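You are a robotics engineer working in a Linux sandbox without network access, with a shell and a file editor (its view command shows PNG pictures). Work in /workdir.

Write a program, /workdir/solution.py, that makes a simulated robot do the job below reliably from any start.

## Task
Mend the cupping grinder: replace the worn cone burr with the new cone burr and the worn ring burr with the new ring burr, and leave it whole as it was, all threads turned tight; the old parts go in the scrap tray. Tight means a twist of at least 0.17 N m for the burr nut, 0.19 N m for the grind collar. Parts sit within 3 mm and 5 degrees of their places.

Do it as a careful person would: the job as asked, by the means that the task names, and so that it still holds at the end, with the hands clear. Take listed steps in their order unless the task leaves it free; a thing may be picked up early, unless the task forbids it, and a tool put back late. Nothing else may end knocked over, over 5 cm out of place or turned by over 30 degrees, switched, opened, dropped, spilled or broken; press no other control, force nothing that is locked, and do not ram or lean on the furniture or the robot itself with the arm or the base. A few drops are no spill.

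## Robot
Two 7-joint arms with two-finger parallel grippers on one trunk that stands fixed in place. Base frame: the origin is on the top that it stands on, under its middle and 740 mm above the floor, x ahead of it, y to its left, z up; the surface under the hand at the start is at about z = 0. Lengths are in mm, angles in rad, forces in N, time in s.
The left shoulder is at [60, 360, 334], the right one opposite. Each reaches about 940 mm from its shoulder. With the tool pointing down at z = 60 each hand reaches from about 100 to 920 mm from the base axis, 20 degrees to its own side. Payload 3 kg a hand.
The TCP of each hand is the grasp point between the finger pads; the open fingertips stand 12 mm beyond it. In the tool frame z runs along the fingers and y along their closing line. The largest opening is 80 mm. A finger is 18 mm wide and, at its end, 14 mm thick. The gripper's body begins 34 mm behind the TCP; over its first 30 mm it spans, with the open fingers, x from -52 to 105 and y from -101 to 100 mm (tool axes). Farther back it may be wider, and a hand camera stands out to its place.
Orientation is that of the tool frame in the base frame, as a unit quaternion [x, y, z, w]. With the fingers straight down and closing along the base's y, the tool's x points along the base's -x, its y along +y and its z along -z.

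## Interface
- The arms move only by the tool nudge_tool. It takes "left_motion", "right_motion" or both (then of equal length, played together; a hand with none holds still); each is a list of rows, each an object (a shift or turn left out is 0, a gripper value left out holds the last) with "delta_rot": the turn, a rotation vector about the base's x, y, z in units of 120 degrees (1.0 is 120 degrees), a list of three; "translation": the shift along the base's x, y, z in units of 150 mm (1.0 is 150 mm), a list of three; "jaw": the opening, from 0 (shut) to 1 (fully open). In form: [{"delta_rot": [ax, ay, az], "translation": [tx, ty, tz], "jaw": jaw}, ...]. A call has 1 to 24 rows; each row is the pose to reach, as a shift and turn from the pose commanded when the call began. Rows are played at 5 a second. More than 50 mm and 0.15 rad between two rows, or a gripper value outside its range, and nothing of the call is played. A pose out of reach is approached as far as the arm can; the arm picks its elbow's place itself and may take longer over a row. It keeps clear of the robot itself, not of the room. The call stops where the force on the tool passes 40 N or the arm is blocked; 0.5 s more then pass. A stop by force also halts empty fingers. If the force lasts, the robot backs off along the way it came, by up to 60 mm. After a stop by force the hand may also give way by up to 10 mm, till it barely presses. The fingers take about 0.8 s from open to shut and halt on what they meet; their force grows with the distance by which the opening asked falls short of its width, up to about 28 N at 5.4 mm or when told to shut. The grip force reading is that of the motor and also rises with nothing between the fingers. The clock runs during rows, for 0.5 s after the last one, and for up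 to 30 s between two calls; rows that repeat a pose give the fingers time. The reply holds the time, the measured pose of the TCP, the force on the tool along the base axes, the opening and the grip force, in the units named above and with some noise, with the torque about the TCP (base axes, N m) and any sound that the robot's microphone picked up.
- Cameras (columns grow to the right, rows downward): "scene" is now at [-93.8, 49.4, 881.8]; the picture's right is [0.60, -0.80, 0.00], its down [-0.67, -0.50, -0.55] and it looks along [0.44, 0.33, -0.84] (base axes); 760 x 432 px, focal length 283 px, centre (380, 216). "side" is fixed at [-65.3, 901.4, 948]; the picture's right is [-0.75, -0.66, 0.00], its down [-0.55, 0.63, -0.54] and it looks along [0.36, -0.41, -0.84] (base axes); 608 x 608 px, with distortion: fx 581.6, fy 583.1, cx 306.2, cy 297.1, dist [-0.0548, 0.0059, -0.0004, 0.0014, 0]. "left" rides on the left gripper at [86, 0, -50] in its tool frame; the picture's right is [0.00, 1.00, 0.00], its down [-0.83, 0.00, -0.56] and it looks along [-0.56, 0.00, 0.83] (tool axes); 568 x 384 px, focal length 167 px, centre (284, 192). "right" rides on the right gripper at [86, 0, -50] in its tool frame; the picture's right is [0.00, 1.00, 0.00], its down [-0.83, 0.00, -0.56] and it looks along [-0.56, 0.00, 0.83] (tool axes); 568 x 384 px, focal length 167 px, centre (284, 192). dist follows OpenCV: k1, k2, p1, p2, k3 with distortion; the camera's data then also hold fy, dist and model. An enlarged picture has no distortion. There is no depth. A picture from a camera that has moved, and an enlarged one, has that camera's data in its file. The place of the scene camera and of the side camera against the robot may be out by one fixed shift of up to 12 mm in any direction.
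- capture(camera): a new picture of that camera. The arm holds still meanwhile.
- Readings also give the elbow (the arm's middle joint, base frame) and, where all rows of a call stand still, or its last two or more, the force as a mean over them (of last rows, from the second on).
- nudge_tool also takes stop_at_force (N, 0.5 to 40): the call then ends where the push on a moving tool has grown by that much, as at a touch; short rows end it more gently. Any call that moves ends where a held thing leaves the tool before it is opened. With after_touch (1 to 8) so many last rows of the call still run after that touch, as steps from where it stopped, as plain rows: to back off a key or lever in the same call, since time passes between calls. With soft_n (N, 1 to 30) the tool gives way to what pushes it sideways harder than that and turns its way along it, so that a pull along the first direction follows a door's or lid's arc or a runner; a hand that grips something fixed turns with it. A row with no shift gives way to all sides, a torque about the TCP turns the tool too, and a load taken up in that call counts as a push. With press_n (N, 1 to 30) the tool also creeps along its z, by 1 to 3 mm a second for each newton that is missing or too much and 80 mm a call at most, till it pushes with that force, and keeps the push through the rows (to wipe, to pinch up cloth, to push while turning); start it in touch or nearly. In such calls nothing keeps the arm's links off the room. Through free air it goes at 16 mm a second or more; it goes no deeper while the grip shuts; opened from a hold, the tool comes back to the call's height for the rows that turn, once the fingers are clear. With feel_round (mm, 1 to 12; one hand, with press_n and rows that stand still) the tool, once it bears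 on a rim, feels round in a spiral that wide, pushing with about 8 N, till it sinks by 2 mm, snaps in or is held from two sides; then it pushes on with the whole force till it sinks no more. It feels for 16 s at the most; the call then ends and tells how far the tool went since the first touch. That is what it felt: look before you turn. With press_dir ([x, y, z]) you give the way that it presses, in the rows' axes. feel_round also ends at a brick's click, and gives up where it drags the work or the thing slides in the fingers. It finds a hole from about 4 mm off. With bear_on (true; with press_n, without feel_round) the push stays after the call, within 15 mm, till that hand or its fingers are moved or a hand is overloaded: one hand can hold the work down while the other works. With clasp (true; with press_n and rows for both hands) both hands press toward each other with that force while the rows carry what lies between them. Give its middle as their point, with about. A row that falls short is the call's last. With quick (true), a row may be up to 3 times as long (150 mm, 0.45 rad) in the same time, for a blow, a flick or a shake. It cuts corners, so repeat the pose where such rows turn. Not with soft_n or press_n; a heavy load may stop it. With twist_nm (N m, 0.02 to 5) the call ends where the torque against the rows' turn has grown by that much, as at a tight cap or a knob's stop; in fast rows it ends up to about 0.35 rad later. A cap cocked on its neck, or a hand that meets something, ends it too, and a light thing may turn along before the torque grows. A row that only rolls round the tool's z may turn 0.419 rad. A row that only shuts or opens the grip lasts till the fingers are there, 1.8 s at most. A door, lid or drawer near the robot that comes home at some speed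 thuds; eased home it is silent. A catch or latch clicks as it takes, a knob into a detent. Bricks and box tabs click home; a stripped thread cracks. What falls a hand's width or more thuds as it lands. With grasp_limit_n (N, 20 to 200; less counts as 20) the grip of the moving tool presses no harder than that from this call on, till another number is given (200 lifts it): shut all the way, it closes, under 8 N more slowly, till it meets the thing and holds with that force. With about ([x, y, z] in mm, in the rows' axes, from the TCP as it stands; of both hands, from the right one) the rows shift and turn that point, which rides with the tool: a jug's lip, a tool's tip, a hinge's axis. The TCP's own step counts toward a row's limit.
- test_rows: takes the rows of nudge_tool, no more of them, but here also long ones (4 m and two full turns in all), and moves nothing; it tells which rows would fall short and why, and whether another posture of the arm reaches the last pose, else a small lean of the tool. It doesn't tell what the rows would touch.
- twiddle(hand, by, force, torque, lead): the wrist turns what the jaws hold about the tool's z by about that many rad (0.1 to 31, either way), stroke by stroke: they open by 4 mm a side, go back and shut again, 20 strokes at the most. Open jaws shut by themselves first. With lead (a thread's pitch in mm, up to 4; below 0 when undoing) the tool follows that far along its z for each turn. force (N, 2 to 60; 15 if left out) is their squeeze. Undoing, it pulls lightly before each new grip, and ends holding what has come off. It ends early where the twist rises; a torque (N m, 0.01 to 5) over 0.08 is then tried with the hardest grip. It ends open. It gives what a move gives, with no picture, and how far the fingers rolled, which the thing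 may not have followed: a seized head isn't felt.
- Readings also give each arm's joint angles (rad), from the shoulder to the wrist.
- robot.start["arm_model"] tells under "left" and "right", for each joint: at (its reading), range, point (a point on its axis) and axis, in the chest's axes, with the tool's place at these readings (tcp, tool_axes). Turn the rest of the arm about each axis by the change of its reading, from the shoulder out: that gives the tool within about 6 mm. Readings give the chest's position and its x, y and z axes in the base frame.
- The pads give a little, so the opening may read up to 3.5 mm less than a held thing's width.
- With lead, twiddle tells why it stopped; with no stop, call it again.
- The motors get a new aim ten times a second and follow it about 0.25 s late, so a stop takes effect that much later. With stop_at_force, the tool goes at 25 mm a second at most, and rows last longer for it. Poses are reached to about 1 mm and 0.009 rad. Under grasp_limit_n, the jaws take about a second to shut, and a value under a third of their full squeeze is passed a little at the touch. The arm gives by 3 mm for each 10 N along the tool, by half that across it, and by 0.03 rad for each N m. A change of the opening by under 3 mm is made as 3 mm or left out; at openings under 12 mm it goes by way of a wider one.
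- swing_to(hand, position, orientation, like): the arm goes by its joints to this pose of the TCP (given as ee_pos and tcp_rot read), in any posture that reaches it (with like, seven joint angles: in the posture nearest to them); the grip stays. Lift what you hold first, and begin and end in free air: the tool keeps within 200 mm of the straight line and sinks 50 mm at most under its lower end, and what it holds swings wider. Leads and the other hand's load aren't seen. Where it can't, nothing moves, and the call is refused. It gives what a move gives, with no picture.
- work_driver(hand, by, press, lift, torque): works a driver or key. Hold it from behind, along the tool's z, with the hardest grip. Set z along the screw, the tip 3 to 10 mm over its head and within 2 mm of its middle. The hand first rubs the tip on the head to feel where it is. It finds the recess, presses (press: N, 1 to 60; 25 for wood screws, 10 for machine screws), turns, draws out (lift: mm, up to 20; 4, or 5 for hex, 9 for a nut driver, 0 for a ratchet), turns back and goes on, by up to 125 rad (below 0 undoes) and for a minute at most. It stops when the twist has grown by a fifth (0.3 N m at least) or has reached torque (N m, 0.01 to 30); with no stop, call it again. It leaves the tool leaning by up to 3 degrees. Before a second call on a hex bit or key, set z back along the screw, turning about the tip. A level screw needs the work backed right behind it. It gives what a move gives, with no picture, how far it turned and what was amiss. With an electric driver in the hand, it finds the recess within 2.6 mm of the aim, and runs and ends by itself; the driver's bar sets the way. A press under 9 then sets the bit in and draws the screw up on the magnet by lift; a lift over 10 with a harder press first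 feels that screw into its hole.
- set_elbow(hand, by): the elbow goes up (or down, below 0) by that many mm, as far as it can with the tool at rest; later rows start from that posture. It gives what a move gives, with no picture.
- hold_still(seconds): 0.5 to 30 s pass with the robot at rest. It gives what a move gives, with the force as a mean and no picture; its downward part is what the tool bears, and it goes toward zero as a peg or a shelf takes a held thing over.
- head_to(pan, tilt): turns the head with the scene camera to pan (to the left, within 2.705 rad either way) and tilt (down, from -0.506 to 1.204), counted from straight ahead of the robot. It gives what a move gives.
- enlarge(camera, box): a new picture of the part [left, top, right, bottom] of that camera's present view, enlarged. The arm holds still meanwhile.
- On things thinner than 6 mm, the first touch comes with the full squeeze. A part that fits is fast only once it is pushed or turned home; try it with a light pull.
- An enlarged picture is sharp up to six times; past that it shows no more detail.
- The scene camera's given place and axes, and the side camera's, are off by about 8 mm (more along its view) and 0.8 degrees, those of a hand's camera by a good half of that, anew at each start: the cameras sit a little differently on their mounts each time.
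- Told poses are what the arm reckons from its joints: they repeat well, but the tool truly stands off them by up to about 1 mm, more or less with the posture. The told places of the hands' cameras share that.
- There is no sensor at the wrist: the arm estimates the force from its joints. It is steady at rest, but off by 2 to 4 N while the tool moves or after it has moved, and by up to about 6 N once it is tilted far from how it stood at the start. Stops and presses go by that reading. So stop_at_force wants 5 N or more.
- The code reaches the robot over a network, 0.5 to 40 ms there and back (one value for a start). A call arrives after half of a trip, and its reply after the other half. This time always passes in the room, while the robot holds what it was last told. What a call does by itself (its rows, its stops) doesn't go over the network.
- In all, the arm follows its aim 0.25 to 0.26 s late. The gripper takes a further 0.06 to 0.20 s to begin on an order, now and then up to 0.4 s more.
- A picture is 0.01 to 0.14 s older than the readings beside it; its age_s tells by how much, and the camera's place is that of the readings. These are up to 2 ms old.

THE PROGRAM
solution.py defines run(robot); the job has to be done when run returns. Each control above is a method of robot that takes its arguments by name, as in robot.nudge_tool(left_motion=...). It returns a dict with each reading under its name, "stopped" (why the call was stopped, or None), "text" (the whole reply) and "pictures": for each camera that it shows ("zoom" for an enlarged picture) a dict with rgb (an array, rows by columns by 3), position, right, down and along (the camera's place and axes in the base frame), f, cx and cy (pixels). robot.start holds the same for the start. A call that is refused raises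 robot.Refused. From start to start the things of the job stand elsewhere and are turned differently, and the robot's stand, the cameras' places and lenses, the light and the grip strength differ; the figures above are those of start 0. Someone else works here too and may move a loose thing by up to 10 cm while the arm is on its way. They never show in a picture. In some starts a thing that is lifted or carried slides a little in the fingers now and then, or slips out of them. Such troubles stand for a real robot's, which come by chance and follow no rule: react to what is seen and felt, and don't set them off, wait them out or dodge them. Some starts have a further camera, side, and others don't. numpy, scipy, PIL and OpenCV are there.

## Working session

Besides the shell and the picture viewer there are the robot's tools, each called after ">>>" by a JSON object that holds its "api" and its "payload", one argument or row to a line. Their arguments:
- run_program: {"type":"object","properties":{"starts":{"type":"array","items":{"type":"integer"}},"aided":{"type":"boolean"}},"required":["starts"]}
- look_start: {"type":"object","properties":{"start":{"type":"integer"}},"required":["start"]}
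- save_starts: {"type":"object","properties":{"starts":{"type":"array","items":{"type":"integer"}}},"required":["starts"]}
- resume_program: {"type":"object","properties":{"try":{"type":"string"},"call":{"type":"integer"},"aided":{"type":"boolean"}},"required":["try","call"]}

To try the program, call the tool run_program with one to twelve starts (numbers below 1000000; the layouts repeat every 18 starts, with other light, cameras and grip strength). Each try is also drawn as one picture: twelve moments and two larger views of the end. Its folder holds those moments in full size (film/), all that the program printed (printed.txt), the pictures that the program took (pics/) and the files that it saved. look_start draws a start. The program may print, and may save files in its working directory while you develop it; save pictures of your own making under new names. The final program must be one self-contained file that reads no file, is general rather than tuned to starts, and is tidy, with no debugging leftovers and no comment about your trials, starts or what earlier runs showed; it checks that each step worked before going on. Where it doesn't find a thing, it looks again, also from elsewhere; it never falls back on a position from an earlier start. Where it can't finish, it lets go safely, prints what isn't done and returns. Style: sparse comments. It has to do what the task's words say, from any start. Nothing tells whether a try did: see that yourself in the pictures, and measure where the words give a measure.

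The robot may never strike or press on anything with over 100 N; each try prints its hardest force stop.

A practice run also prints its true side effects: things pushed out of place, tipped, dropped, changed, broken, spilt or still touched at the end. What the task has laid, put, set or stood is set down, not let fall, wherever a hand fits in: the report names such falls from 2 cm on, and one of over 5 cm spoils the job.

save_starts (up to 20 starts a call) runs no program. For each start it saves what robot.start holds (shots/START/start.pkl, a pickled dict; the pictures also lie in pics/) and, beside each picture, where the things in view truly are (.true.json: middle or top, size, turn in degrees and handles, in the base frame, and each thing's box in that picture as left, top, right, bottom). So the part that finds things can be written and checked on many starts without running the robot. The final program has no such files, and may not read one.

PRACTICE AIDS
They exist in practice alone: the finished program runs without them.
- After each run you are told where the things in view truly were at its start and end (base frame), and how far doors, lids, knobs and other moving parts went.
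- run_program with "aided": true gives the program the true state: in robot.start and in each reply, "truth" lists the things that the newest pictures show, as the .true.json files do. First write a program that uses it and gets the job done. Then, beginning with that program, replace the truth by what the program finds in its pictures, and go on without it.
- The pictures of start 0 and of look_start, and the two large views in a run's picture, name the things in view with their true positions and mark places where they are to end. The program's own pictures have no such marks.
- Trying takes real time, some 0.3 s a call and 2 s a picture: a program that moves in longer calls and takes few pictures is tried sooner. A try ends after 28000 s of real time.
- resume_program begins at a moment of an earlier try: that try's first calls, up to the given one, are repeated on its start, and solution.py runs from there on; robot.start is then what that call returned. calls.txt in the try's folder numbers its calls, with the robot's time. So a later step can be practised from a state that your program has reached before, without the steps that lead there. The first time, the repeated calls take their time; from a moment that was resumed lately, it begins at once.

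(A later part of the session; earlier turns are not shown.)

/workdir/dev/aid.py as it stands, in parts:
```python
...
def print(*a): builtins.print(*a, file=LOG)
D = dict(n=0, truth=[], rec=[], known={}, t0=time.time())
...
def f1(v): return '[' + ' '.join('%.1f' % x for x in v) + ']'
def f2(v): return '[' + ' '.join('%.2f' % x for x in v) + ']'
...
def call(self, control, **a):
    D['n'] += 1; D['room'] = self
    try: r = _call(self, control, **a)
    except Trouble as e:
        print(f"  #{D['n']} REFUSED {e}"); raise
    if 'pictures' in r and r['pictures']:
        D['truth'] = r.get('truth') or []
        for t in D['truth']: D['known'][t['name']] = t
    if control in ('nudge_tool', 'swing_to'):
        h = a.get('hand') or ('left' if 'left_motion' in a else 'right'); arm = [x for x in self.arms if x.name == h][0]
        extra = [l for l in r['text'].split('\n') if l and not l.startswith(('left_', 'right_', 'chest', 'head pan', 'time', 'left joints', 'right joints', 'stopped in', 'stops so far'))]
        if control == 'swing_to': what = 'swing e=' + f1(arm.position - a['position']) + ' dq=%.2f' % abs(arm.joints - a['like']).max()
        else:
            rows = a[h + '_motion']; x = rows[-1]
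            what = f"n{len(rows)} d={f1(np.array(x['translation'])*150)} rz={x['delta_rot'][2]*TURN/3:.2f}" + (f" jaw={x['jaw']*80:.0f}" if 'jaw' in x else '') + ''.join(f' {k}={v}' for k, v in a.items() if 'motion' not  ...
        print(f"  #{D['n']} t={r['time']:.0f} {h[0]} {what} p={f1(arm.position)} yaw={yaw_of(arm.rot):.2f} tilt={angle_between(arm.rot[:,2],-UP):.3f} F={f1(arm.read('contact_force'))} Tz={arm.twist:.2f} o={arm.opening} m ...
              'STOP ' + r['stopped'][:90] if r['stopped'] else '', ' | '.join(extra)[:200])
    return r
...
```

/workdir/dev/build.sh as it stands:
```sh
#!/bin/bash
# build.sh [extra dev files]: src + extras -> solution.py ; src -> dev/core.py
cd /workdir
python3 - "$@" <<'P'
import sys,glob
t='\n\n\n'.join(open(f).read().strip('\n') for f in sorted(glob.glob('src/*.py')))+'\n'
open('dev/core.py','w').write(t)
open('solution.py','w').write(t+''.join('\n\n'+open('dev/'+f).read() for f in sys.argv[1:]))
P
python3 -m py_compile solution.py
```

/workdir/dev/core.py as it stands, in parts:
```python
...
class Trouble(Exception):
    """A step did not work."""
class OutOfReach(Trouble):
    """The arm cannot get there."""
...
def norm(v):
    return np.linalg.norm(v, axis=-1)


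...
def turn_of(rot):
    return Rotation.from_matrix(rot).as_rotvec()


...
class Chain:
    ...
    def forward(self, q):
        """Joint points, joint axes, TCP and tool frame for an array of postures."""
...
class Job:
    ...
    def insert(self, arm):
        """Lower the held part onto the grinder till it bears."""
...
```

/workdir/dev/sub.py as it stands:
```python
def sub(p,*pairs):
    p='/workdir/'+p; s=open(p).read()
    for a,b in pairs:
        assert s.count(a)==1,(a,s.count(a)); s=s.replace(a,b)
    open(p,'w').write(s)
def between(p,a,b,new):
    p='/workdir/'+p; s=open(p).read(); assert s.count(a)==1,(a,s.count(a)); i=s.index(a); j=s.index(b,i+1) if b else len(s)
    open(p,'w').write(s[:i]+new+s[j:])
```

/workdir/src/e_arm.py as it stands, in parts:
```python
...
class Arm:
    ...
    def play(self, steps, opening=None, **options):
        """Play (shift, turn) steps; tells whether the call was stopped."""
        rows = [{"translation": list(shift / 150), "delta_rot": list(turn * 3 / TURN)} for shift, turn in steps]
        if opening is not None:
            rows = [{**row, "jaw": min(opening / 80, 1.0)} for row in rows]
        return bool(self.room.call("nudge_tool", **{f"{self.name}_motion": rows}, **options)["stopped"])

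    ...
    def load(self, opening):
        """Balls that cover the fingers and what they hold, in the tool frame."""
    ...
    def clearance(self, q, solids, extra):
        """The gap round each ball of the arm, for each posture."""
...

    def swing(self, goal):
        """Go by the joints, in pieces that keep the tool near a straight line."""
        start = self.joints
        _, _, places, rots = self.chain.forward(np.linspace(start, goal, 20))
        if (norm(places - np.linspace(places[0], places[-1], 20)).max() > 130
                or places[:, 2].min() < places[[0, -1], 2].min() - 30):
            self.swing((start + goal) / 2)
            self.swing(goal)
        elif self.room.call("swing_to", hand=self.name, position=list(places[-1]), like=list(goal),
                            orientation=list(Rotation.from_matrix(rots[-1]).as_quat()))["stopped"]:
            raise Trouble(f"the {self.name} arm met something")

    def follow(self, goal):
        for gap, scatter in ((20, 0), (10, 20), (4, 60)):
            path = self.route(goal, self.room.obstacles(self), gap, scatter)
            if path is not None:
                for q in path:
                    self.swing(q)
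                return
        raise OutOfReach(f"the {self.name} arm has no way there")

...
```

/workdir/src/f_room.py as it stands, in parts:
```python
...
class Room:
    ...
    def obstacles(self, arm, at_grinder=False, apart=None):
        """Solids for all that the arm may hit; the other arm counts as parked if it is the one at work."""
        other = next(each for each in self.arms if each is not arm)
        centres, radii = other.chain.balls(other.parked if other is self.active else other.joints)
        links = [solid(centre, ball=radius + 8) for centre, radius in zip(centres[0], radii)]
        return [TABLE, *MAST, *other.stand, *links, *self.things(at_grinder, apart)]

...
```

```bash
cd /workdir && cat dev/sub.py dev/fake.py dev/fk.sh && grep -v "^  #" runs/014_start29/log.txt | cut -c1-230 | head -120
```

```text
def sub(p,*pairs):
    p='/workdir/'+p; s=open(p).read()
    for a,b in pairs:
        assert s.count(a)==1,(a,s.count(a)); s=s.replace(a,b)
    open(p,'w').write(s)
def between(p,a,b,new):
    p='/workdir/'+p; s=open(p).read(); assert s.count(a)==1,(a,s.count(a)); i=s.index(a); j=s.index(b,i+1) if b else len(s)
    open(p,'w').write(s[:i]+new+s[j:])
"""Kinematic stand-in for the robot: checks logic and planner only."""
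import sys,json,glob,pickle,time,traceback
import core
from core import *
np.set_printoptions(precision=1,suppress=True,linewidth=170)
class Fake:
    class Refused(Exception): pass
    def __init__(s,n):
        s.start=pickle.load(open(f'/workdir/shots/{n}/start.pkl','rb')); s.r=dict(s.start); s.t=0; s.calls=0; s.swings=0
        L=[((356,400),(181,697),(368,564),(320,207)),((306,50),(297,242),(221,179),(237,-217)),((306,50),(221,166),(195,332),(295,-187)),((306,50),(124,158),(264,195),(292,-187)),((356,100),(454,126),(311,246),(342,-199)),((356,100),(280,305),(167,455),(392,-239)),((356,0),(250,151),(405,105),(219,-202)),((356,100),(353,357),(371,287),(219,-216)),((306,50),(303,245),(204,256),(191,-250)),((356,0),(235,125),(402,294),(284,-196)),((356,0),(365,124),(230,135),(330,-184)),((356,200),(313,520),(97,481),(414,-77)),((356,0),(414,215),(186,196),(284,-248)),((256,50),(304,398),(72,114),(137,-220)),((356,50),(319,269),(256,200),(356,-227)),((356,100),(238,259),(215,436),(288,-199)),((306,350),(49,661),(374,550),(249,144)),((306,150),(96,157),(251,315),(247,-153))][n%18]
        G,c,r,t=[at_height(x,0) for x in L]; s.G=G
        T={}
        for f in glob.glob(f'/workdir/shots/{n}/pics/*.true.json'):
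            for x in json.load(open(f))['things']: T[x['name']]=x
        lf=T.get('grinder leaflet') or {0:dict(centre=G+[258,35,0],yaw=-98),2:dict(centre=G+[185,-97,0],yaw=-94),4:dict(centre=G+[261,37,0],yaw=-97),12:dict(centre=G+[207,-80,0],yaw=-96)}[n%18]; b=heading(np.radians(lf['yaw']+90))
        s.leaf=(at_height(lf['centre'],0)-96.5*b,b); s.tray=(t,heading(np.radians(T['scrap tray']['yaw'])))
        s.P={p:Pose(G+p.seat*UP,lug=heading(np.pi/2)) for p in TAKE_OFF}; s.P[NEW_CONE]=Pose(c); s.P[NEW_RING]=Pose(r,lug=heading(n*0.7))
        s.ch={h:Chain(s.start['arm_model'][h],np.array(s.start['chest position'])) for h in('left','right')}
        s.q={h:np.array(s.start[h+'_joint angles']) for h in s.ch}; s.held={h:None for h in s.ch}; s.fast={NUT:1,COLLAR:1}
    def pose(s,h): _,_,p,R=s.ch[h].forward(s.q[h]); return p[0],R[0]
    def reply(s,stopped=None):
        s.calls+=1
        for h in s.ch:
            p,R=s.pose(h); s.r.update({h+'_ee_pos':p,h+'_tcp_rot':Rotation.from_matrix(R).as_quat(),h+'_joint angles':s.q[h]})
            if s.held[h]: s.P[s.held[h][0]]=s.held[h][1].moved(R,p)
        s.r['stopped']=stopped; return dict(s.r)
    def swing_to(s,hand,position,orientation,like):
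        s.t+=abs(s.q[hand]-like).max()/0.7+0.8; s.swings+=1; s.q[hand]=np.array(like); return s.reply()
    def capture(s,camera): return {'pictures':s.start['pictures']}
    def head_to(s,pan,tilt): return s.reply()
    def enlarge(s,camera,box):
        s.calls+=1; p=dict(s.start['pictures'][camera]); k=p['rgb'].shape[0]/(box[3]-box[1])
        if camera!='scene':
            c=[a for a in s.room.arms if a.name==camera][0].camera; p.update(position=c.eye,right=c.axes[:,0],down=c.axes[:,1],along=c.axes[:,2])
        p.update(f=p['f']*k,cx=(p['cx']-box[0])*k,cy=(p['cy']-box[1])*k,rgb=p['rgb']*0+100); return {'pictures':{'zoom':p}}
    def nudge_tool(s,left_motion=None,right_motion=None,stop_at_force=None,twist_nm=None):
        h='left' if left_motion else 'right'; rows=left_motion or right_motion; p0,R0=s.pose(h); s.t+=0.5; s.r[h+'_torque']=[0,0,0]
        assert len(rows)<=24; last=np.zeros(3); lastr=np.zeros(3)
        for row in rows:
            s.t+=0.2; d=np.array(row['translation'])*150; rv=np.array(row['delta_rot'])*TURN/3; assert norm(d-last)<=50 and norm(rv-lastr)<0.419
            p=p0+d; R=Rotation.from_rotvec(rv).as_matrix()@R0; stop=None
            if 'jaw' in row:
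                s.t+=0.3; s.r[h+'_opening']=row['jaw']*80; s.held[h]=None
                if row['jaw']==0:
                    for part,P in sorted(s.P.items(),key=lambda x:x[0].width):
                        l=P.moved(R.T,-R.T@p)
                        if norm(P.foot+part.grip*UP-part.wall*R[:,1]-p)<5: s.held[h]=(part,l); s.r[h+'_opening']=part.width
            if s.held[h]:
                part,l=s.held[h]; P=l.moved(R,p); on=norm((P.foot-s.G)[:2])<5; entry=part.seat+(7 if part.pitch else 0); floor=entry if on else 4 if norm(P.foot-s.tray[0])<60 else 0
                if part.pitch and on and s.P[part].foot[2]<entry+0.01 and (abs(rv[2])>1e-6 or s.P[part].foot[2]<entry-0.01):
                    z=s.P[part].foot[2]+(rv-lastr)[2]*part.pitch/TURN
                    if z<part.seat-0.05: z=part.seat; stop=twist_nm and 'twist'; s.r[h+'_torque']=[0,0,0.5]
                    p[2]+=z-P.foot[2]
                elif P.foot[2]<floor: p[2]+=floor-P.foot[2]; stop=stop_at_force and 'force'
            q=s.q[h].copy(); w=s.ch[h].forward(q)[1][6,0]; q[6]+=(rv-lastr)@w
            for _ in range(4):
                pts,ax,t,Rt=s.ch[h].forward(q); J=np.vstack([np.cross(ax[:,0],t-pts[:,0]).T/200,ax[:,0].T])
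                q=np.clip(q+np.linalg.pinv(J)@np.r_[(p-t[0])/200,turn_of(R@Rt[0].T)],s.ch[h].low,s.ch[h].high)
            s.q[h]=q; last,lastr=d,rv; s.reply(); s.calls-=1
            if stop: break
        return s.reply(stop)
def go(n,verbose):
    F=Fake(n)
    def up(view,part,foot,half,*a,**k):
        P=F.P[part]
        if abs(P.foot-foot)[:2].max()<half and view.shows(P.foot+part.face*UP,5): return Pose(at_height(P.foot,foot[2]))
    core.find_upright=up; core.find_lugs=lambda v,part,p:(Pose(p.foot,lug=F.P[part].lug),9)
    core.find_held=lambda v,part,p:(p,1); core.find_slots=lambda v,a:heading(np.pi/2); core.find_leaflet=lambda v,a:F.leaf
    core.find_tray=lambda v,near,half:F.tray if view_has(v,F.tray[0]) else None
    view_has=lambda v,p:v.shows(p+62*heading(np.arange(6))).all()
    core.solve_mount=lambda views,part,pose:(np.zeros(6),pose,0)
    J=Job(F); F.room=J.room; t0=time.process_time(); log=[]
    def wrapm(name):
        f=getattr(J,name)
        def g(*a,**k):
            r=f(*a,**k); arm=J.room.active
            if name=='survey': log.append(f'survey t={F.t:.0f} views={len(J.room.views)}')
            if name=='take': log.append(f'{a[0].name.split()[1]}:{r.name[0]}'+'L'*int(angle_between(r.held.axis,-UP)>.1)+'F'*int(abs(r.joints[4])>1.6))
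            if name=='set_down': log.append(str(a[1][:2].astype(int)))
            if verbose: print(name,[getattr(x,'name',x) for x in a],f't={F.t:.0f}',arm.joints)
            return r
        setattr(J,name,g)
    for m in ('survey','take','set_down','insert','screw_on'): wrapm(m)
    try: J.work(); res='OK'
    except Exception as e:
        res=repr(e)
        if verbose or not isinstance(e,Trouble): traceback.print_exc()
    print(n,res,f't={F.t:.0f} calls={F.calls} swings={F.swings} cpu={time.process_time()-t0:.0f}',' '.join(log),flush=True)
if __name__=='__main__':
    for n in sys.argv[1:]: go(int(n),len(sys.argv)==2)
#!/bin/bash
cd /workdir/dev; export OMP_NUM_THREADS=1; python3 fake.py 0 1 2 3 4 5 6 7 8 > /tmp/a.txt 2>&1 & python3 fake.py 9 10 11 12 13 14 15 16 17 > /tmp/b.txt 2>&1; wait; cat /tmp/a.txt /tmp/b.txt | tr -s ' '
  V8 hopper lid half=300 got=[380.7 206.8 230.7] truth=[356.0, 200.0, 245.0] yaw=-90.0 tilt=0 err=[24.7 6.8 -0.3]
calibrate ['left', 'hopper lid'] #8 real=16 cpu=1
  V11 hopper lid half=45 got=[352.6 196.9 232.8] truth=[356.0, 200.0, 245.0] yaw=-90.0 tilt=0 err=[-3.4 -3.1 1.8]
  V13 hopper lid half=20 got=[360.2 200.3 233.0] truth=[356.0, 200.0, 245.0] yaw=-90.0 tilt=0 err=[4.2 0.3 2.0]
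  V15 hopper lid half=20 got=[360.3 202.7 232.6] truth=[356.0, 200.0, 245.0] yaw=-90.0 tilt=0 err=[4.3 2.7 1.6]
  V17 hopper lid half=20 got=[353.3 205.1 232.6] truth=[356.0, 200.0, 245.0] yaw=-90.0 tilt=0 err=[-2.7 5.1 1.6]
  V19 hopper lid half=20 got=[353.5 204.8 233.0] truth=[356.0, 200.0, 245.0] yaw=-90.0 tilt=0 err=[-2.5 4.8 2.0]
  V21 hopper lid half=20 got=[352.9 196.3 232.6] truth=[356.0, 200.0, 245.0] yaw=-90.0 tilt=0 err=[-3.1 -3.7 1.6]
  MOUNT [2.29 0.74 3.15 -0.18 1.03 -0.39] at=[355.54 200.66 231.00] truth=[356.0, 200.0, 245.0] yaw=-90.0 tilt=0 err=0.45 views=[11, 13, 15, 17, 19, 21]
calibrate ['right', 'hopper lid'] #23 real=48 cpu=3
  V28 hopper lid half=45 got=[358.0 199.0 231.2] truth=[356.0, 200.0, 245.0] yaw=-90.0 tilt=0 err=[2.0 -1.0 0.2]
  V30 hopper lid half=20 got=[357.2 202.0 231.1] truth=[356.0, 200.0, 245.0] yaw=-90.0 tilt=0 err=[1.2 2.0 0.1]
  V32 hopper lid half=20 got=[357.2 202.2 230.7] truth=[356.0, 200.0, 245.0] yaw=-90.0 tilt=0 err=[1.2 2.2 -0.3]
  V34 hopper lid half=20 got=[354.9 199.7 230.7] truth=[356.0, 200.0, 245.0] yaw=-90.0 tilt=0 err=[-1.1 -0.3 -0.3]
  V36 hopper lid half=20 got=[354.9 199.5 230.7] truth=[356.0, 200.0, 245.0] yaw=-90.0 tilt=0 err=[-1.1 -0.5 -0.3]
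  V38 hopper lid half=20 got=[358.2 198.7 230.8] truth=[356.0, 200.0, 245.0] yaw=-90.0 tilt=0 err=[2.2 -1.3 -0.2]
  MOUNT [0.41 -1.29 -0.87 -0.05 0.54 -0.49] at=[356.79 200.22 231.00] truth=[356.0, 200.0, 245.0] yaw=-90.0 tilt=0 err=0.40 views=[28, 30, 32, 34, 36, 38]
  V39 leaflet ('[614.0 126.6 0.0]', -95) [600.0, 121.0, 133.0] yaw=-92.0 tilt=0
search ['', '[356.8 200.2 0.0]'] #39 real=78 cpu=4
  V40 new cone burr half=280 got=None truth=[313.0, 521.0, 11.0] yaw=172.0 tilt=0 err=
  V40 new ring burr half=280 got=None truth=[97.0, 481.0, 11.0] yaw=-171.0 tilt=0 err=
  V40 tray None ([414.0, -77.0, 4.0], 88.0)
  V41 new cone burr half=280 got=None truth=[313.0, 521.0, 11.0] yaw=172.0 tilt=0 err=
  V41 new ring burr half=280 got=None truth=[97.0, 481.0, 11.0] yaw=-171.0 tilt=0 err=
  V41 tray ('[417.3 -76.8 0.0]', 89) ([414.0, -77.0, 4.0], 88.0)
  V42 new cone burr half=280 got=[352.2 180.7 0.0] truth=[313.0, 521.0, 11.0] yaw=172.0 tilt=0 err=[39.2 -340.3 0.0]
  V42 new ring burr half=280 got=None truth=[97.0, 481.0, 11.0] yaw=-171.0 tilt=0 err=
  V43 new cone burr half=280 got=None truth=[313.0, 521.0, 11.0] yaw=172.0 tilt=0 err=
  V43 new ring burr half=280 got=None truth=[97.0, 481.0, 11.0] yaw=-171.0 tilt=0 err=
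  V44 new cone burr half=280 got=[597.8 83.8 0.0] truth=[313.0, 521.0, 11.0] yaw=172.0 tilt=0 err=[284.8 -437.2 0.0]
  V44 new ring burr half=280 got=None truth=[97.0, 481.0, 11.0] yaw=-171.0 tilt=0 err=
  V45 new cone burr half=280 got=[312.4 521.1 -0.0] truth=[313.0, 521.0, 11.0] yaw=172.0 tilt=0 err=[-0.6 0.1 -0.0]
  V45 new ring burr half=280 got=None truth=[97.0, 481.0, 11.0] yaw=-171.0 tilt=0 err=
  V46 new ring burr half=280 got=None truth=[97.0, 481.0, 11.0] yaw=-171.0 tilt=0 err=
  V49 new ring burr half=280 got=None truth=[97.0, 481.0, 11.0] yaw=-171.0 tilt=0 err=
  V50 new ring burr half=280 got=None truth=[97.0, 481.0, 11.0] yaw=-171.0 tilt=0 err=
  V51 new ring burr half=280 got=None truth=[97.0, 481.0, 11.0] yaw=-171.0 tilt=0 err=
  V52 new ring burr half=280 got=None truth=[97.0, 481.0, 11.0] yaw=-171.0 tilt=0 err=
  V53 new ring burr half=280 got=[97.6 479.8 -0.0] truth=[97.0, 481.0, 11.0] yaw=-171.0 tilt=0 err=[0.6 -1.2 -0.0]
remove ['hopper lid'] #53 real=95 cpu=7
take ['hopper lid', ''] #53 real=95 cpu=7
  V55 hopper lid half=20 got=[356.9 199.9 231.0] truth=[356.0, 200.0, 245.0] yaw=-90.0 tilt=0 err=[0.9 -0.1 -0.0]
  V61 held hopper lid moved=[-0.3 -0.5 0.5] tilt=0.1 (was 0.1) s=0.60 truth moved=[-0.7 0.4 -0.3] [356.0, 200.0, 278.0] yaw=-90.0 tilt=0 lug=-0
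set_down ['right', '[236.8 20.2 0.0]'] #61 real=108 cpu=8
  V64 held hopper lid moved=[-0.2 -0.6 0.3] tilt=0.3 (was 0.2) s=0.58 truth moved=[-0.4 -0.6 -0.2] [237.0, 21.0, 64.0] yaw=-75.0 tilt=0 lug=15
  V70 hopper lid half=20 got=[237.5 20.8 -0.0] truth=[237.0, 21.0, 14.0] yaw=-75.0 tilt=0 err=[0.5 -0.2 -0.0]
remove ['bean hopper'] #70 real=126 cpu=8
take ['bean hopper', ''] #70 real=126 cpu=8
  V73 bean hopper half=20 got=None truth=[356.0, 200.0, 196.0] yaw=-90.0 tilt=0 err=
  V79 held bean hopper moved=[0.8 -0.1 0.1] tilt=0.2 (was 0.2) s=0.51 truth moved=[-1.0 0.6 -0.3] [355.0, 200.0, 232.0] yaw=-91.0 tilt=0 lug=-0
set_down ['right', '[156.8 160.2 0.0]'] #79 real=140 cpu=9
  V82 held bean hopper moved=[0.6 0.3 0.3] tilt=0.3 (was 0.1) s=0.51 truth moved=[-0.7 -0.9 -0.7] [157.0, 161.0, 92.0] yaw=-76.0 tilt=0 lug=15
  V88 bean hopper half=20 got=None truth=[157.0, 162.0, 42.0] yaw=-76.0 tilt=0 err=
remove ['grind collar'] #88 real=153 cpu=9
take ['grind collar', ''] #88 real=153 cpu=9
  V91 grind collar half=20 got=[357.2 199.5 123.0] truth=[356.0, 200.0, 144.0] yaw=-90.0 tilt=0 err=[1.2 -0.5 -0.5]
unscrew ['right', 'grind collar'] #98 real=167 cpu=10
  V130 held grind collar moved=[1.1 -0.1 -0.2] tilt=0.1 (was 0.4) s=0.74 truth moved=[0.5 -1.0 -0.8] [356.0, 201.0, 212.0] yaw=-58.0 tilt=0 lug=-73
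set_down ['right', '[356.8 60.2 0.0]'] #130 real=232 cpu=10
  V133 held grind collar moved=[0.9 -0.5 0.2] tilt=0.1 (was 0.3) s=0.75 truth moved=[0.3 -1.0 -0.7] [356.0, 61.0, 71.0] yaw=-81.0 tilt=0 lug=-95
  V139 grind collar half=20 got=[358.0 61.3 0.0] truth=[357.0, 61.0, 21.0] yaw=-81.0 tilt=0 err=[1.0 0.3 -0.5]
scrap ['worn ring burr'] #139 real=250 cpu=11
take ['worn ring burr', ''] #139 real=252 cpu=13
  V142 slots [0.02 1.   0.  ]
  V143 worn ring burr half=20 got=[357.7 200.5 129.0] truth=[356.0, 200.0, 140.0] yaw=-90.0 tilt=0 err=[1.7 0.5 0.0]
  V145 worn ring burr half=20 got=[357.2 200.7 129.0] truth=[356.0, 200.0, 140.0] yaw=-90.0 tilt=0 err=[1.2 0.7 0.0]
  V152 held worn ring burr moved=[2.4 -0.0 -0.8] tilt=0.0 (was 0.0) s=0.77 truth moved=[0.1 -1.1 0.3] [355.0, 201.0, 201.0] yaw=-90.0 tilt=0 lug=90
set_down ['right', '[407.3 -54.3 4.0]'] #152 real=272 cpu=14
  V155 held worn ring burr moved=[2.3 -0.3 -0.8] tilt=0.3 (was 0.2) s=0.84 truth moved=[0.0 -0.8 0.3] [407.0, -54.0, 65.0] yaw=-105.0 tilt=0 lug=75
  V161 worn ring burr half=20 got=[407.6 -53.0 4.0] truth=[407.0, -53.0, 15.0] yaw=-105.0 tilt=0 err=[0.6 -0.0 0.0]
  V161 lugs 74 k=1.2 truth=75.0
remove ['burr nut'] #161 real=290 cpu=15
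take ['burr nut', ''] #161 real=290 cpu=15
  V164 burr nut half=20 got=[356.9 200.8 151.0] truth=[356.0, 200.0, 158.0] yaw=-90.0 tilt=0 err=[0.9 0.8 0.0]
unscrew ['right', 'burr nut'] #171 real=306 cpu=15
  V226 held burr nut moved=[0.0 -0.2 0.6] tilt=0.7 (was 0.9) s=0.96 truth moved=[-0.9 -1.0 -0.2] [354.0, 199.0, 194.0] yaw=-66.0 tilt=0 lug=-79
set_down ['right', '[276.8 -99.8 0.0]'] #226 real=445 cpu=16
  V229 held burr nut moved=[-0.2 0.2 1.1] tilt=1.5 (was 0.1) s=0.94 truth moved=[-0.1 0.1 0.7] [277.0, -100.0, 56.0] yaw=-33.0 tilt=1 lug=-53
  V235 burr nut half=20 got=[277.0 -99.6 0.0] truth=[277.0, -100.0, 7.0] yaw=-32.0 tilt=0 err=[0.0 0.4 0.0]
scrap ['worn cone burr'] #235 real=465 cpu=16
take ['worn cone burr', ''] #235 real=466 cpu=17
  V238 worn cone burr half=20 got=[356.7 200.8 129.0] truth=[356.0, 200.0, 140.0] yaw=-90.0 tilt=0 err=[0.7 0.8 0.0]
  V244 held worn cone burr moved=[1.3 0.0 0.0] tilt=0.8 (was 0.1) s=0.77 truth moved=[-1.1 -1.0 -0.1] [356.0, 200.0, 198.0] yaw=-97.0 tilt=0 lug=0
set_down ['right', '[413.0 -107.0 4.0]'] #244 real=479 cpu=19
  V247 held worn cone burr moved=[0.0 -0.2 0.1] tilt=1.1 (was 0.4) s=0.80 truth moved=[-2.1 0.2 0.4] [413.0, -105.0, 65.0] yaw=98.0 tilt=0 lug=-165
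  V253 worn cone burr half=20 got=[412.8 -107.2 4.0] truth=[413.0, -107.0, 15.0] yaw=98.0 tilt=0 err=[-0.2 -0.2 0.0]
install ['new cone burr'] #253 real=497 cpu=19
take ['new cone burr', ''] #253 real=497 cpu=19
  V258 new cone burr half=20 got=[312.4 521.2 0.0] truth=[313.0, 521.0, 11.0] yaw=172.0 tilt=0 err=[-0.6 0.2 0.0]
  V266 held new cone burr moved=[1.6 -0.7 -0.9] tilt=0.6 (was 0.1) s=0.82 truth moved=[-0.0 0.2 -0.1] [312.0, 521.0, 61.0] yaw=172.0 tilt=0 lug=0
insert ['left'] #266 real=520 cpu=21
solution.py", line 751, in follow
    self.swing(q)
    ~~~~~~~~~~^^^
  File "solution.py", line 740, in swing
    self.swing((start + goal) / 2)
    ~~~~~~~~~~^^^^^^^^^^^^^^^^^^^^
  File "solution.py", line 742, in swing
    elif self.room.call("swing_to", hand=self.name, position=list(places[-1]), like=list(goal),
         ~~~~~~~~~~~~~~^^^^^^^^^^^^^^^^^^^^^^^^^^^^^^^^^^^^^^^^^^^^^^^^^^^^^^^^^^^^^^^^^^^^^^^^
                        orientation=list(Rotation.from_matrix(rots[-1]).as_quat()))["stopped"]:
                        ^^^^^^^^^^^^^^^^^^^^^^^^^^^^^^^^^^^^^^^^^^^^^^^^^^^^^^^^^^^
  File "solution.py", line 1286, in call
    try: r = _call(self, control, **a)
             ~~~~~^^^^^^^^^^^^^^^^^^^^
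  File "solution.py", line 792, in call
    raise Trouble(f"{control} was refused: {refusal}") from refusal
<run_path>.Trouble: swing_to was refused: it found no way there; nothing moved
```

```bash
cd /workdir && python3 - <<'E'
import sys; sys.path.insert(0,'dev')
from sub import *
between('src/e_arm.py','    def swing(self, goal):','    def follow(self, goal):','''    def swing(self, goal, splits=2):
        """Go by the joints, in pieces that keep the tool near a straight line; what is refused goes by rows."""
        start = self.joints
        _, _, places, rots = self.chain.forward(np.linspace(start, goal, 21))
        if (norm(places - np.linspace(places[0], places[-1], 21)).max() < 130
                and places[:, 2].min() > places[[0, -1], 2].min() - 30):
            try:
                reply = self.room.call("swing_to", hand=self.name, position=list(places[-1]), like=list(goal),
                                       orientation=list(Rotation.from_matrix(rots[-1]).as_quat()))
            except OutOfReach:
                splits -= 1
            else:
                if reply["stopped"]:
                    raise Trouble(f"the {self.name} arm met something")
                return
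        if splits >= 0:
            self.swing((start + goal) / 2, splits)
            self.swing(goal, splits)
        else:
            self.glide(places, rots)

    def glide(self, places, rots):
        """Take the tool through the poses, leaving out what can be."""
        rows = max(norm(np.diff(places, axis=0)).max() / 40, norm(turn_of(rots[1:] @ rots[:-1].transpose(0, 2, 1))).max() / 0.12)
        picked = sorted(range(len(places) - 1, 0, -int(np.clip(1 / rows, 1, 10))))
        if self.play([(places[k] - places[0], turn_of(rots[k] @ rots[0].T)) for k in picked], stop_at_force=15):
            raise Trouble(f"the {self.name} hand met something")
        if norm(self.position - places[-1]) > 15:
            raise OutOfReach(f"the {self.name} hand fell short")

''')
sub('src/f_room.py',('raise Trouble(f"{control} was refused','raise OutOfReach(f"{control} was refused'))
sub('src/e_arm.py',(', stop_at_force=15):','):'))
sub('dev/aid.py',('''        print(f"  #{D['n']} REFUSED {e}"); raise''','''        D['n'] -= 1
        if control == 'swing_to':
            arm = [x for x in self.arms if x.name == a['hand']][0]; q = np.linspace(arm.joints, a['like'], 11)
            c = arm.clearance(q, self.obstacles(arm), arm.load(arm.opening))
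            print(f"  #{D['n']} REFUSED {arm.name[0]} {f1(arm.position)}->{f1(a['position'])} q={f2(q[0])}->{f2(q[-1])} gap={c.min(1).astype(int).tolist()} ball={c.argmin(1).tolist()} {arm.part and arm.part.name}")
        else: print(f"  #{D['n']} REFUSED {e}")
        raise'''))
E
dev/build.sh aid.py
```

```text
(no output)
```

>>> {"api": "run_program", "payload": {
  "starts": [19,22,25,26,29,34],
  "aided": true
}}

```text
start 19: the program ran to its end; ended at 573 s after 342 calls; force stops 0; side effects: burr nut is still touched; picture: runs/015_start19/film.png
truly, at the start (base frame, mm): new cone burr middle [297.0, 242.0, 11.0], turned 117.0 degrees; new ring burr middle [221.0, 179.0, 11.0], turned -25.0 degrees; bean hopper middle [306.0, 50.0, 196.0], turned -90.0 degrees; hopper lid middle [306.0, 50.0, 245.0], turned -90.0 degrees; grind collar middle [306.0, 50.0, 144.0], turned -90.0 degrees; scrap tray top [237.0, -217.0, 4.0], turned -59.0 degrees; grinder leaflet middle [522.0, 153.0, 133.0], turned -100.0 degrees
truly, at the end (base frame, mm): new cone burr middle [306.0, 50.0, 140.0], turned 101.0 degrees; new ring burr middle [221.0, 179.0, 11.0], turned -25.0 degrees; bean hopper middle [306.0, -90.0, 42.0], turned 74.0 degrees; hopper lid middle [405.0, -169.0, 14.0], turned -165.0 degrees; burr nut middle [306.0, 50.0, 158.0], turned -124.0 degrees; grind collar middle [366.0, 190.0, 21.0], turned -119.0 degrees; worn cone burr middle [221.0, -191.0, 15.0], turned 165.0 degrees; worn ring burr middle [243.0, -241.0, 15.0], turned 135.0 degrees; scrap tray top [237.0, -217.0, 4.0], turned -59.0 degrees; grinder leaflet middle [522.0, 153.0, 133.0], turned -100.0 degrees; scrap tray middle [237.0, -217.0, 11.0],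 turned -59.0 degrees
FAILED 340 Trouble('the burr nut does not get tight')

start 22: the program ran to its end; ended at 586 s after 375 calls; force stops 0; side effects: burr nut is still touched; picture: runs/015_start22/film.png
truly, at the start (base frame, mm): new cone burr middle [454.0, 126.0, 11.0], turned -130.0 degrees; new ring burr middle [311.0, 246.0, 11.0], turned 123.0 degrees; bean hopper middle [356.0, 100.0, 196.0], turned -90.0 degrees; hopper lid middle [356.0, 100.0, 245.0], turned -90.0 degrees; grind collar middle [356.0, 100.0, 144.0], turned -90.0 degrees; scrap tray top [342.0, -199.0, 4.0], turned -114.0 degrees; grinder leaflet middle [622.0, 138.0, 133.0], turned -97.0 degrees
truly, at the end (base frame, mm): new cone burr middle [356.0, 100.0, 140.0], turned -132.0 degrees; new ring burr middle [311.0, 246.0, 11.0], turned 123.0 degrees; bean hopper middle [276.0, -40.0, 42.0], turned 14.0 degrees; hopper lid middle [417.0, -61.0, 14.0], turned -90.0 degrees; burr nut middle [356.0, 100.0, 158.0], turned 19.0 degrees; grind collar middle [495.0, -200.0, 21.0], turned -93.0 degrees; worn cone burr middle [355.0, -172.0, 15.0], turned -75.0 degrees; worn ring burr middle [334.0, -219.0, 15.0], turned 60.0 degrees; scrap tray top [342.0, -199.0, 4.0], turned -114.0 degrees; grinder leaflet middle [622.0, 138.0, 133.0], turned -97.0 degrees; scrap tray middle [342.0, -199.0, 11.0], turned -114.0 degrees
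FAILED 374 Trouble('the burr nut does not get tight')

start 25: the program ran to its end; ended at 596 s after 383 calls; force stops 0; side effects: burr nut is still touched; picture: runs/015_start25/film.png
truly, at the start (base frame, mm): new cone burr middle [353.0, 357.0, 11.0], turned -109.0 degrees; new ring burr middle [371.0, 287.0, 11.0], turned 148.0 degrees; bean hopper middle [356.0, 100.0, 196.0], turned -90.0 degrees; hopper lid middle [356.0, 100.0, 245.0], turned -90.0 degrees; grind collar middle [356.0, 100.0, 144.0], turned -90.0 degrees; scrap tray top [219.0, -216.0, 4.0], turned -93.0 degrees; grinder leaflet middle [582.0, 185.0, 133.0], turned -95.0 degrees
truly, at the end (base frame, mm): new cone burr middle [356.0, 100.0, 140.0], turned 70.0 degrees; new ring burr middle [371.0, 287.0, 11.0], turned 148.0 degrees; bean hopper middle [215.0, -39.0, 42.0], turned 73.0 degrees; hopper lid middle [396.0, -120.0, 14.0], turned -75.0 degrees; burr nut middle [356.0, 100.0, 158.0], turned 17.0 degrees; grind collar middle [537.0, -179.0, 21.0], turned -110.0 degrees; worn cone burr middle [218.0, -246.0, 15.0], turned 120.0 degrees; worn ring burr middle [214.0, -194.0, 15.0], turned -165.0 degrees; scrap tray top [219.0, -216.0, 4.0], turned -93.0 degrees; grinder leaflet middle [582.0, 185.0, 133.0], turned -95.0 degrees; scrap tray middle [219.0, -216.0, 11.0], turned -93.0 degrees
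FAILED 381 Trouble('the burr nut does not get tight')

start 26: the program ran to its end; ended at 360 s after 254 calls; force stops 0; side effects: worn cone is still touched; picture: runs/015_start26/film.png
truly, at the start (base frame, mm): new cone burr middle [303.0, 245.0, 11.0], turned 163.0 degrees; new ring burr middle [204.0, 256.0, 11.0], turned 71.0 degrees; bean hopper middle [306.0, 50.0, 196.0], turned -90.0 degrees; hopper lid middle [306.0, 50.0, 245.0], turned -90.0 degrees; grind collar middle [306.0, 50.0, 144.0], turned -90.0 degrees; scrap tray top [191.0, -250.0, 4.0], turned -124.0 degrees; grinder leaflet middle [508.0, -74.0, 133.0], turned -81.0 degrees
truly, at the end (base frame, mm): new cone burr middle [303.0, 245.0, 11.0], turned 163.0 degrees; new ring burr middle [204.0, 256.0, 11.0], turned 71.0 degrees; bean hopper middle [185.0, -70.0, 42.0], turned 29.0 degrees; hopper lid middle [306.0, -109.0, 14.0], turned -45.0 degrees; grind collar middle [146.0, 150.0, 21.0], turned -85.0 degrees; worn cone burr middle [178.0, -263.0, 94.0], turned 159.0 degrees; scrap tray top [191.0, -250.0, 4.0], turned -124.0 degrees; scrap tray middle [191.0, -250.0, 11.0], turned -124.0 degrees; screen lid middle [246.0, -440.0, 12.0], turned -90.0 degrees; thumb nut middle [376.0, -460.0, 7.0], turned -90.0 degrees; blue grading screen middle [244.0, -575.0, 16.0], turned -90.0 degrees; grinder leaflet middle [508.0, -74.0, 133.0], turned -81.0 degrees; yellow grading screen middle [409.0, -575.0, 16.0], turned -90.0 degrees
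FAILED 238 OutOfReach('the left arm cannot get there')

start 29: the program ran to its end; ended at 89 s after 63 calls; force stops 0; side effects: none; picture: runs/015_start29/film.png
truly, at the start (base frame, mm): new cone burr middle [313.0, 521.0, 11.0], turned 172.0 degrees; new ring burr middle [97.0, 481.0, 11.0], turned -171.0 degrees; bean hopper middle [356.0, 200.0, 196.0], turned -90.0 degrees; hopper lid middle [356.0, 200.0, 245.0], turned -90.0 degrees; grind collar middle [356.0, 200.0, 144.0], turned -90.0 degrees; scrap tray top [414.0, -77.0, 4.0], turned -92.0 degrees; grinder leaflet middle [600.0, 121.0, 133.0], turned -92.0 degrees
truly, at the end (base frame, mm): new cone burr middle [313.0, 521.0, 11.0], turned 172.0 degrees; new ring burr middle [97.0, 481.0, 11.0], turned -171.0 degrees; bean hopper middle [356.0, 200.0, 196.0], turned -90.0 degrees; hopper lid middle [237.0, 21.0, 14.0], turned -77.0 degrees; burr nut middle [356.0, 200.0, 158.0], turned -90.0 degrees; grind collar middle [356.0, 200.0, 144.0], turned -90.0 degrees; worn ring burr middle [356.0, 200.0, 140.0], turned -90.0 degrees; scrap tray top [414.0, -77.0, 4.0], turned -92.0 degrees; scrap tray middle [414.0, -77.0, 11.0], turned -92.0 degrees; screen lid middle [296.0, -290.0, 12.0], turned -90.0 degrees; grinder leaflet middle [600.0, 121.0, 133.0], turned -92.0 degrees; thumb nut middle [426.0, -310.0, 7.0], turned -90.0 degrees
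FAILED 63 Trouble('the right arm met something')

start 34: the program ran to its end; ended at 121 s after 85 calls; force stops 1, the hardest at 40 N; side effects: burr hopper is still touched; picture: runs/015_start34/film.png
truly, at the start (base frame, mm): new cone burr middle [50.0, 661.0, 11.0], turned -1.0 degrees; new ring burr middle [374.0, 550.0, 11.0], turned -20.0 degrees; bean hopper middle [306.0, 350.0, 196.0], turned -90.0 degrees; hopper lid middle [306.0, 350.0, 245.0], turned -90.0 degrees; grind collar middle [306.0, 350.0, 144.0], turned -90.0 degrees; scrap tray top [249.0, 144.0, 4.0], turned -101.0 degrees
truly, at the end (base frame, mm): new cone burr middle [50.0, 661.0, 11.0], turned -1.0 degrees; new ring burr middle [374.0, 550.0, 11.0], turned -20.0 degrees; bean hopper middle [143.0, 243.0, 116.0], turned -75.0 degrees; hopper lid middle [327.0, 29.0, 14.0], turned -45.0 degrees; burr nut middle [306.0, 350.0, 158.0], turned -90.0 degrees; grind collar middle [306.0, 350.0, 144.0], turned -90.0 degrees; worn cone burr middle [306.0, 350.0, 140.0], turned -90.0 degrees; worn ring burr middle [306.0, 350.0, 140.0], turned -90.0 degrees; scrap tray top [249.0, 144.0, 4.0], turned -101.0 degrees; scrap tray middle [249.0, 144.0, 11.0], turned -101.0 degrees; grinder leaflet middle [512.0, 256.0, 133.0], turned -99.0 degrees; screen lid middle [246.0, -140.0, 12.0], turned -90.0 degrees
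FAILED 82 Trouble('the right arm met something')
```

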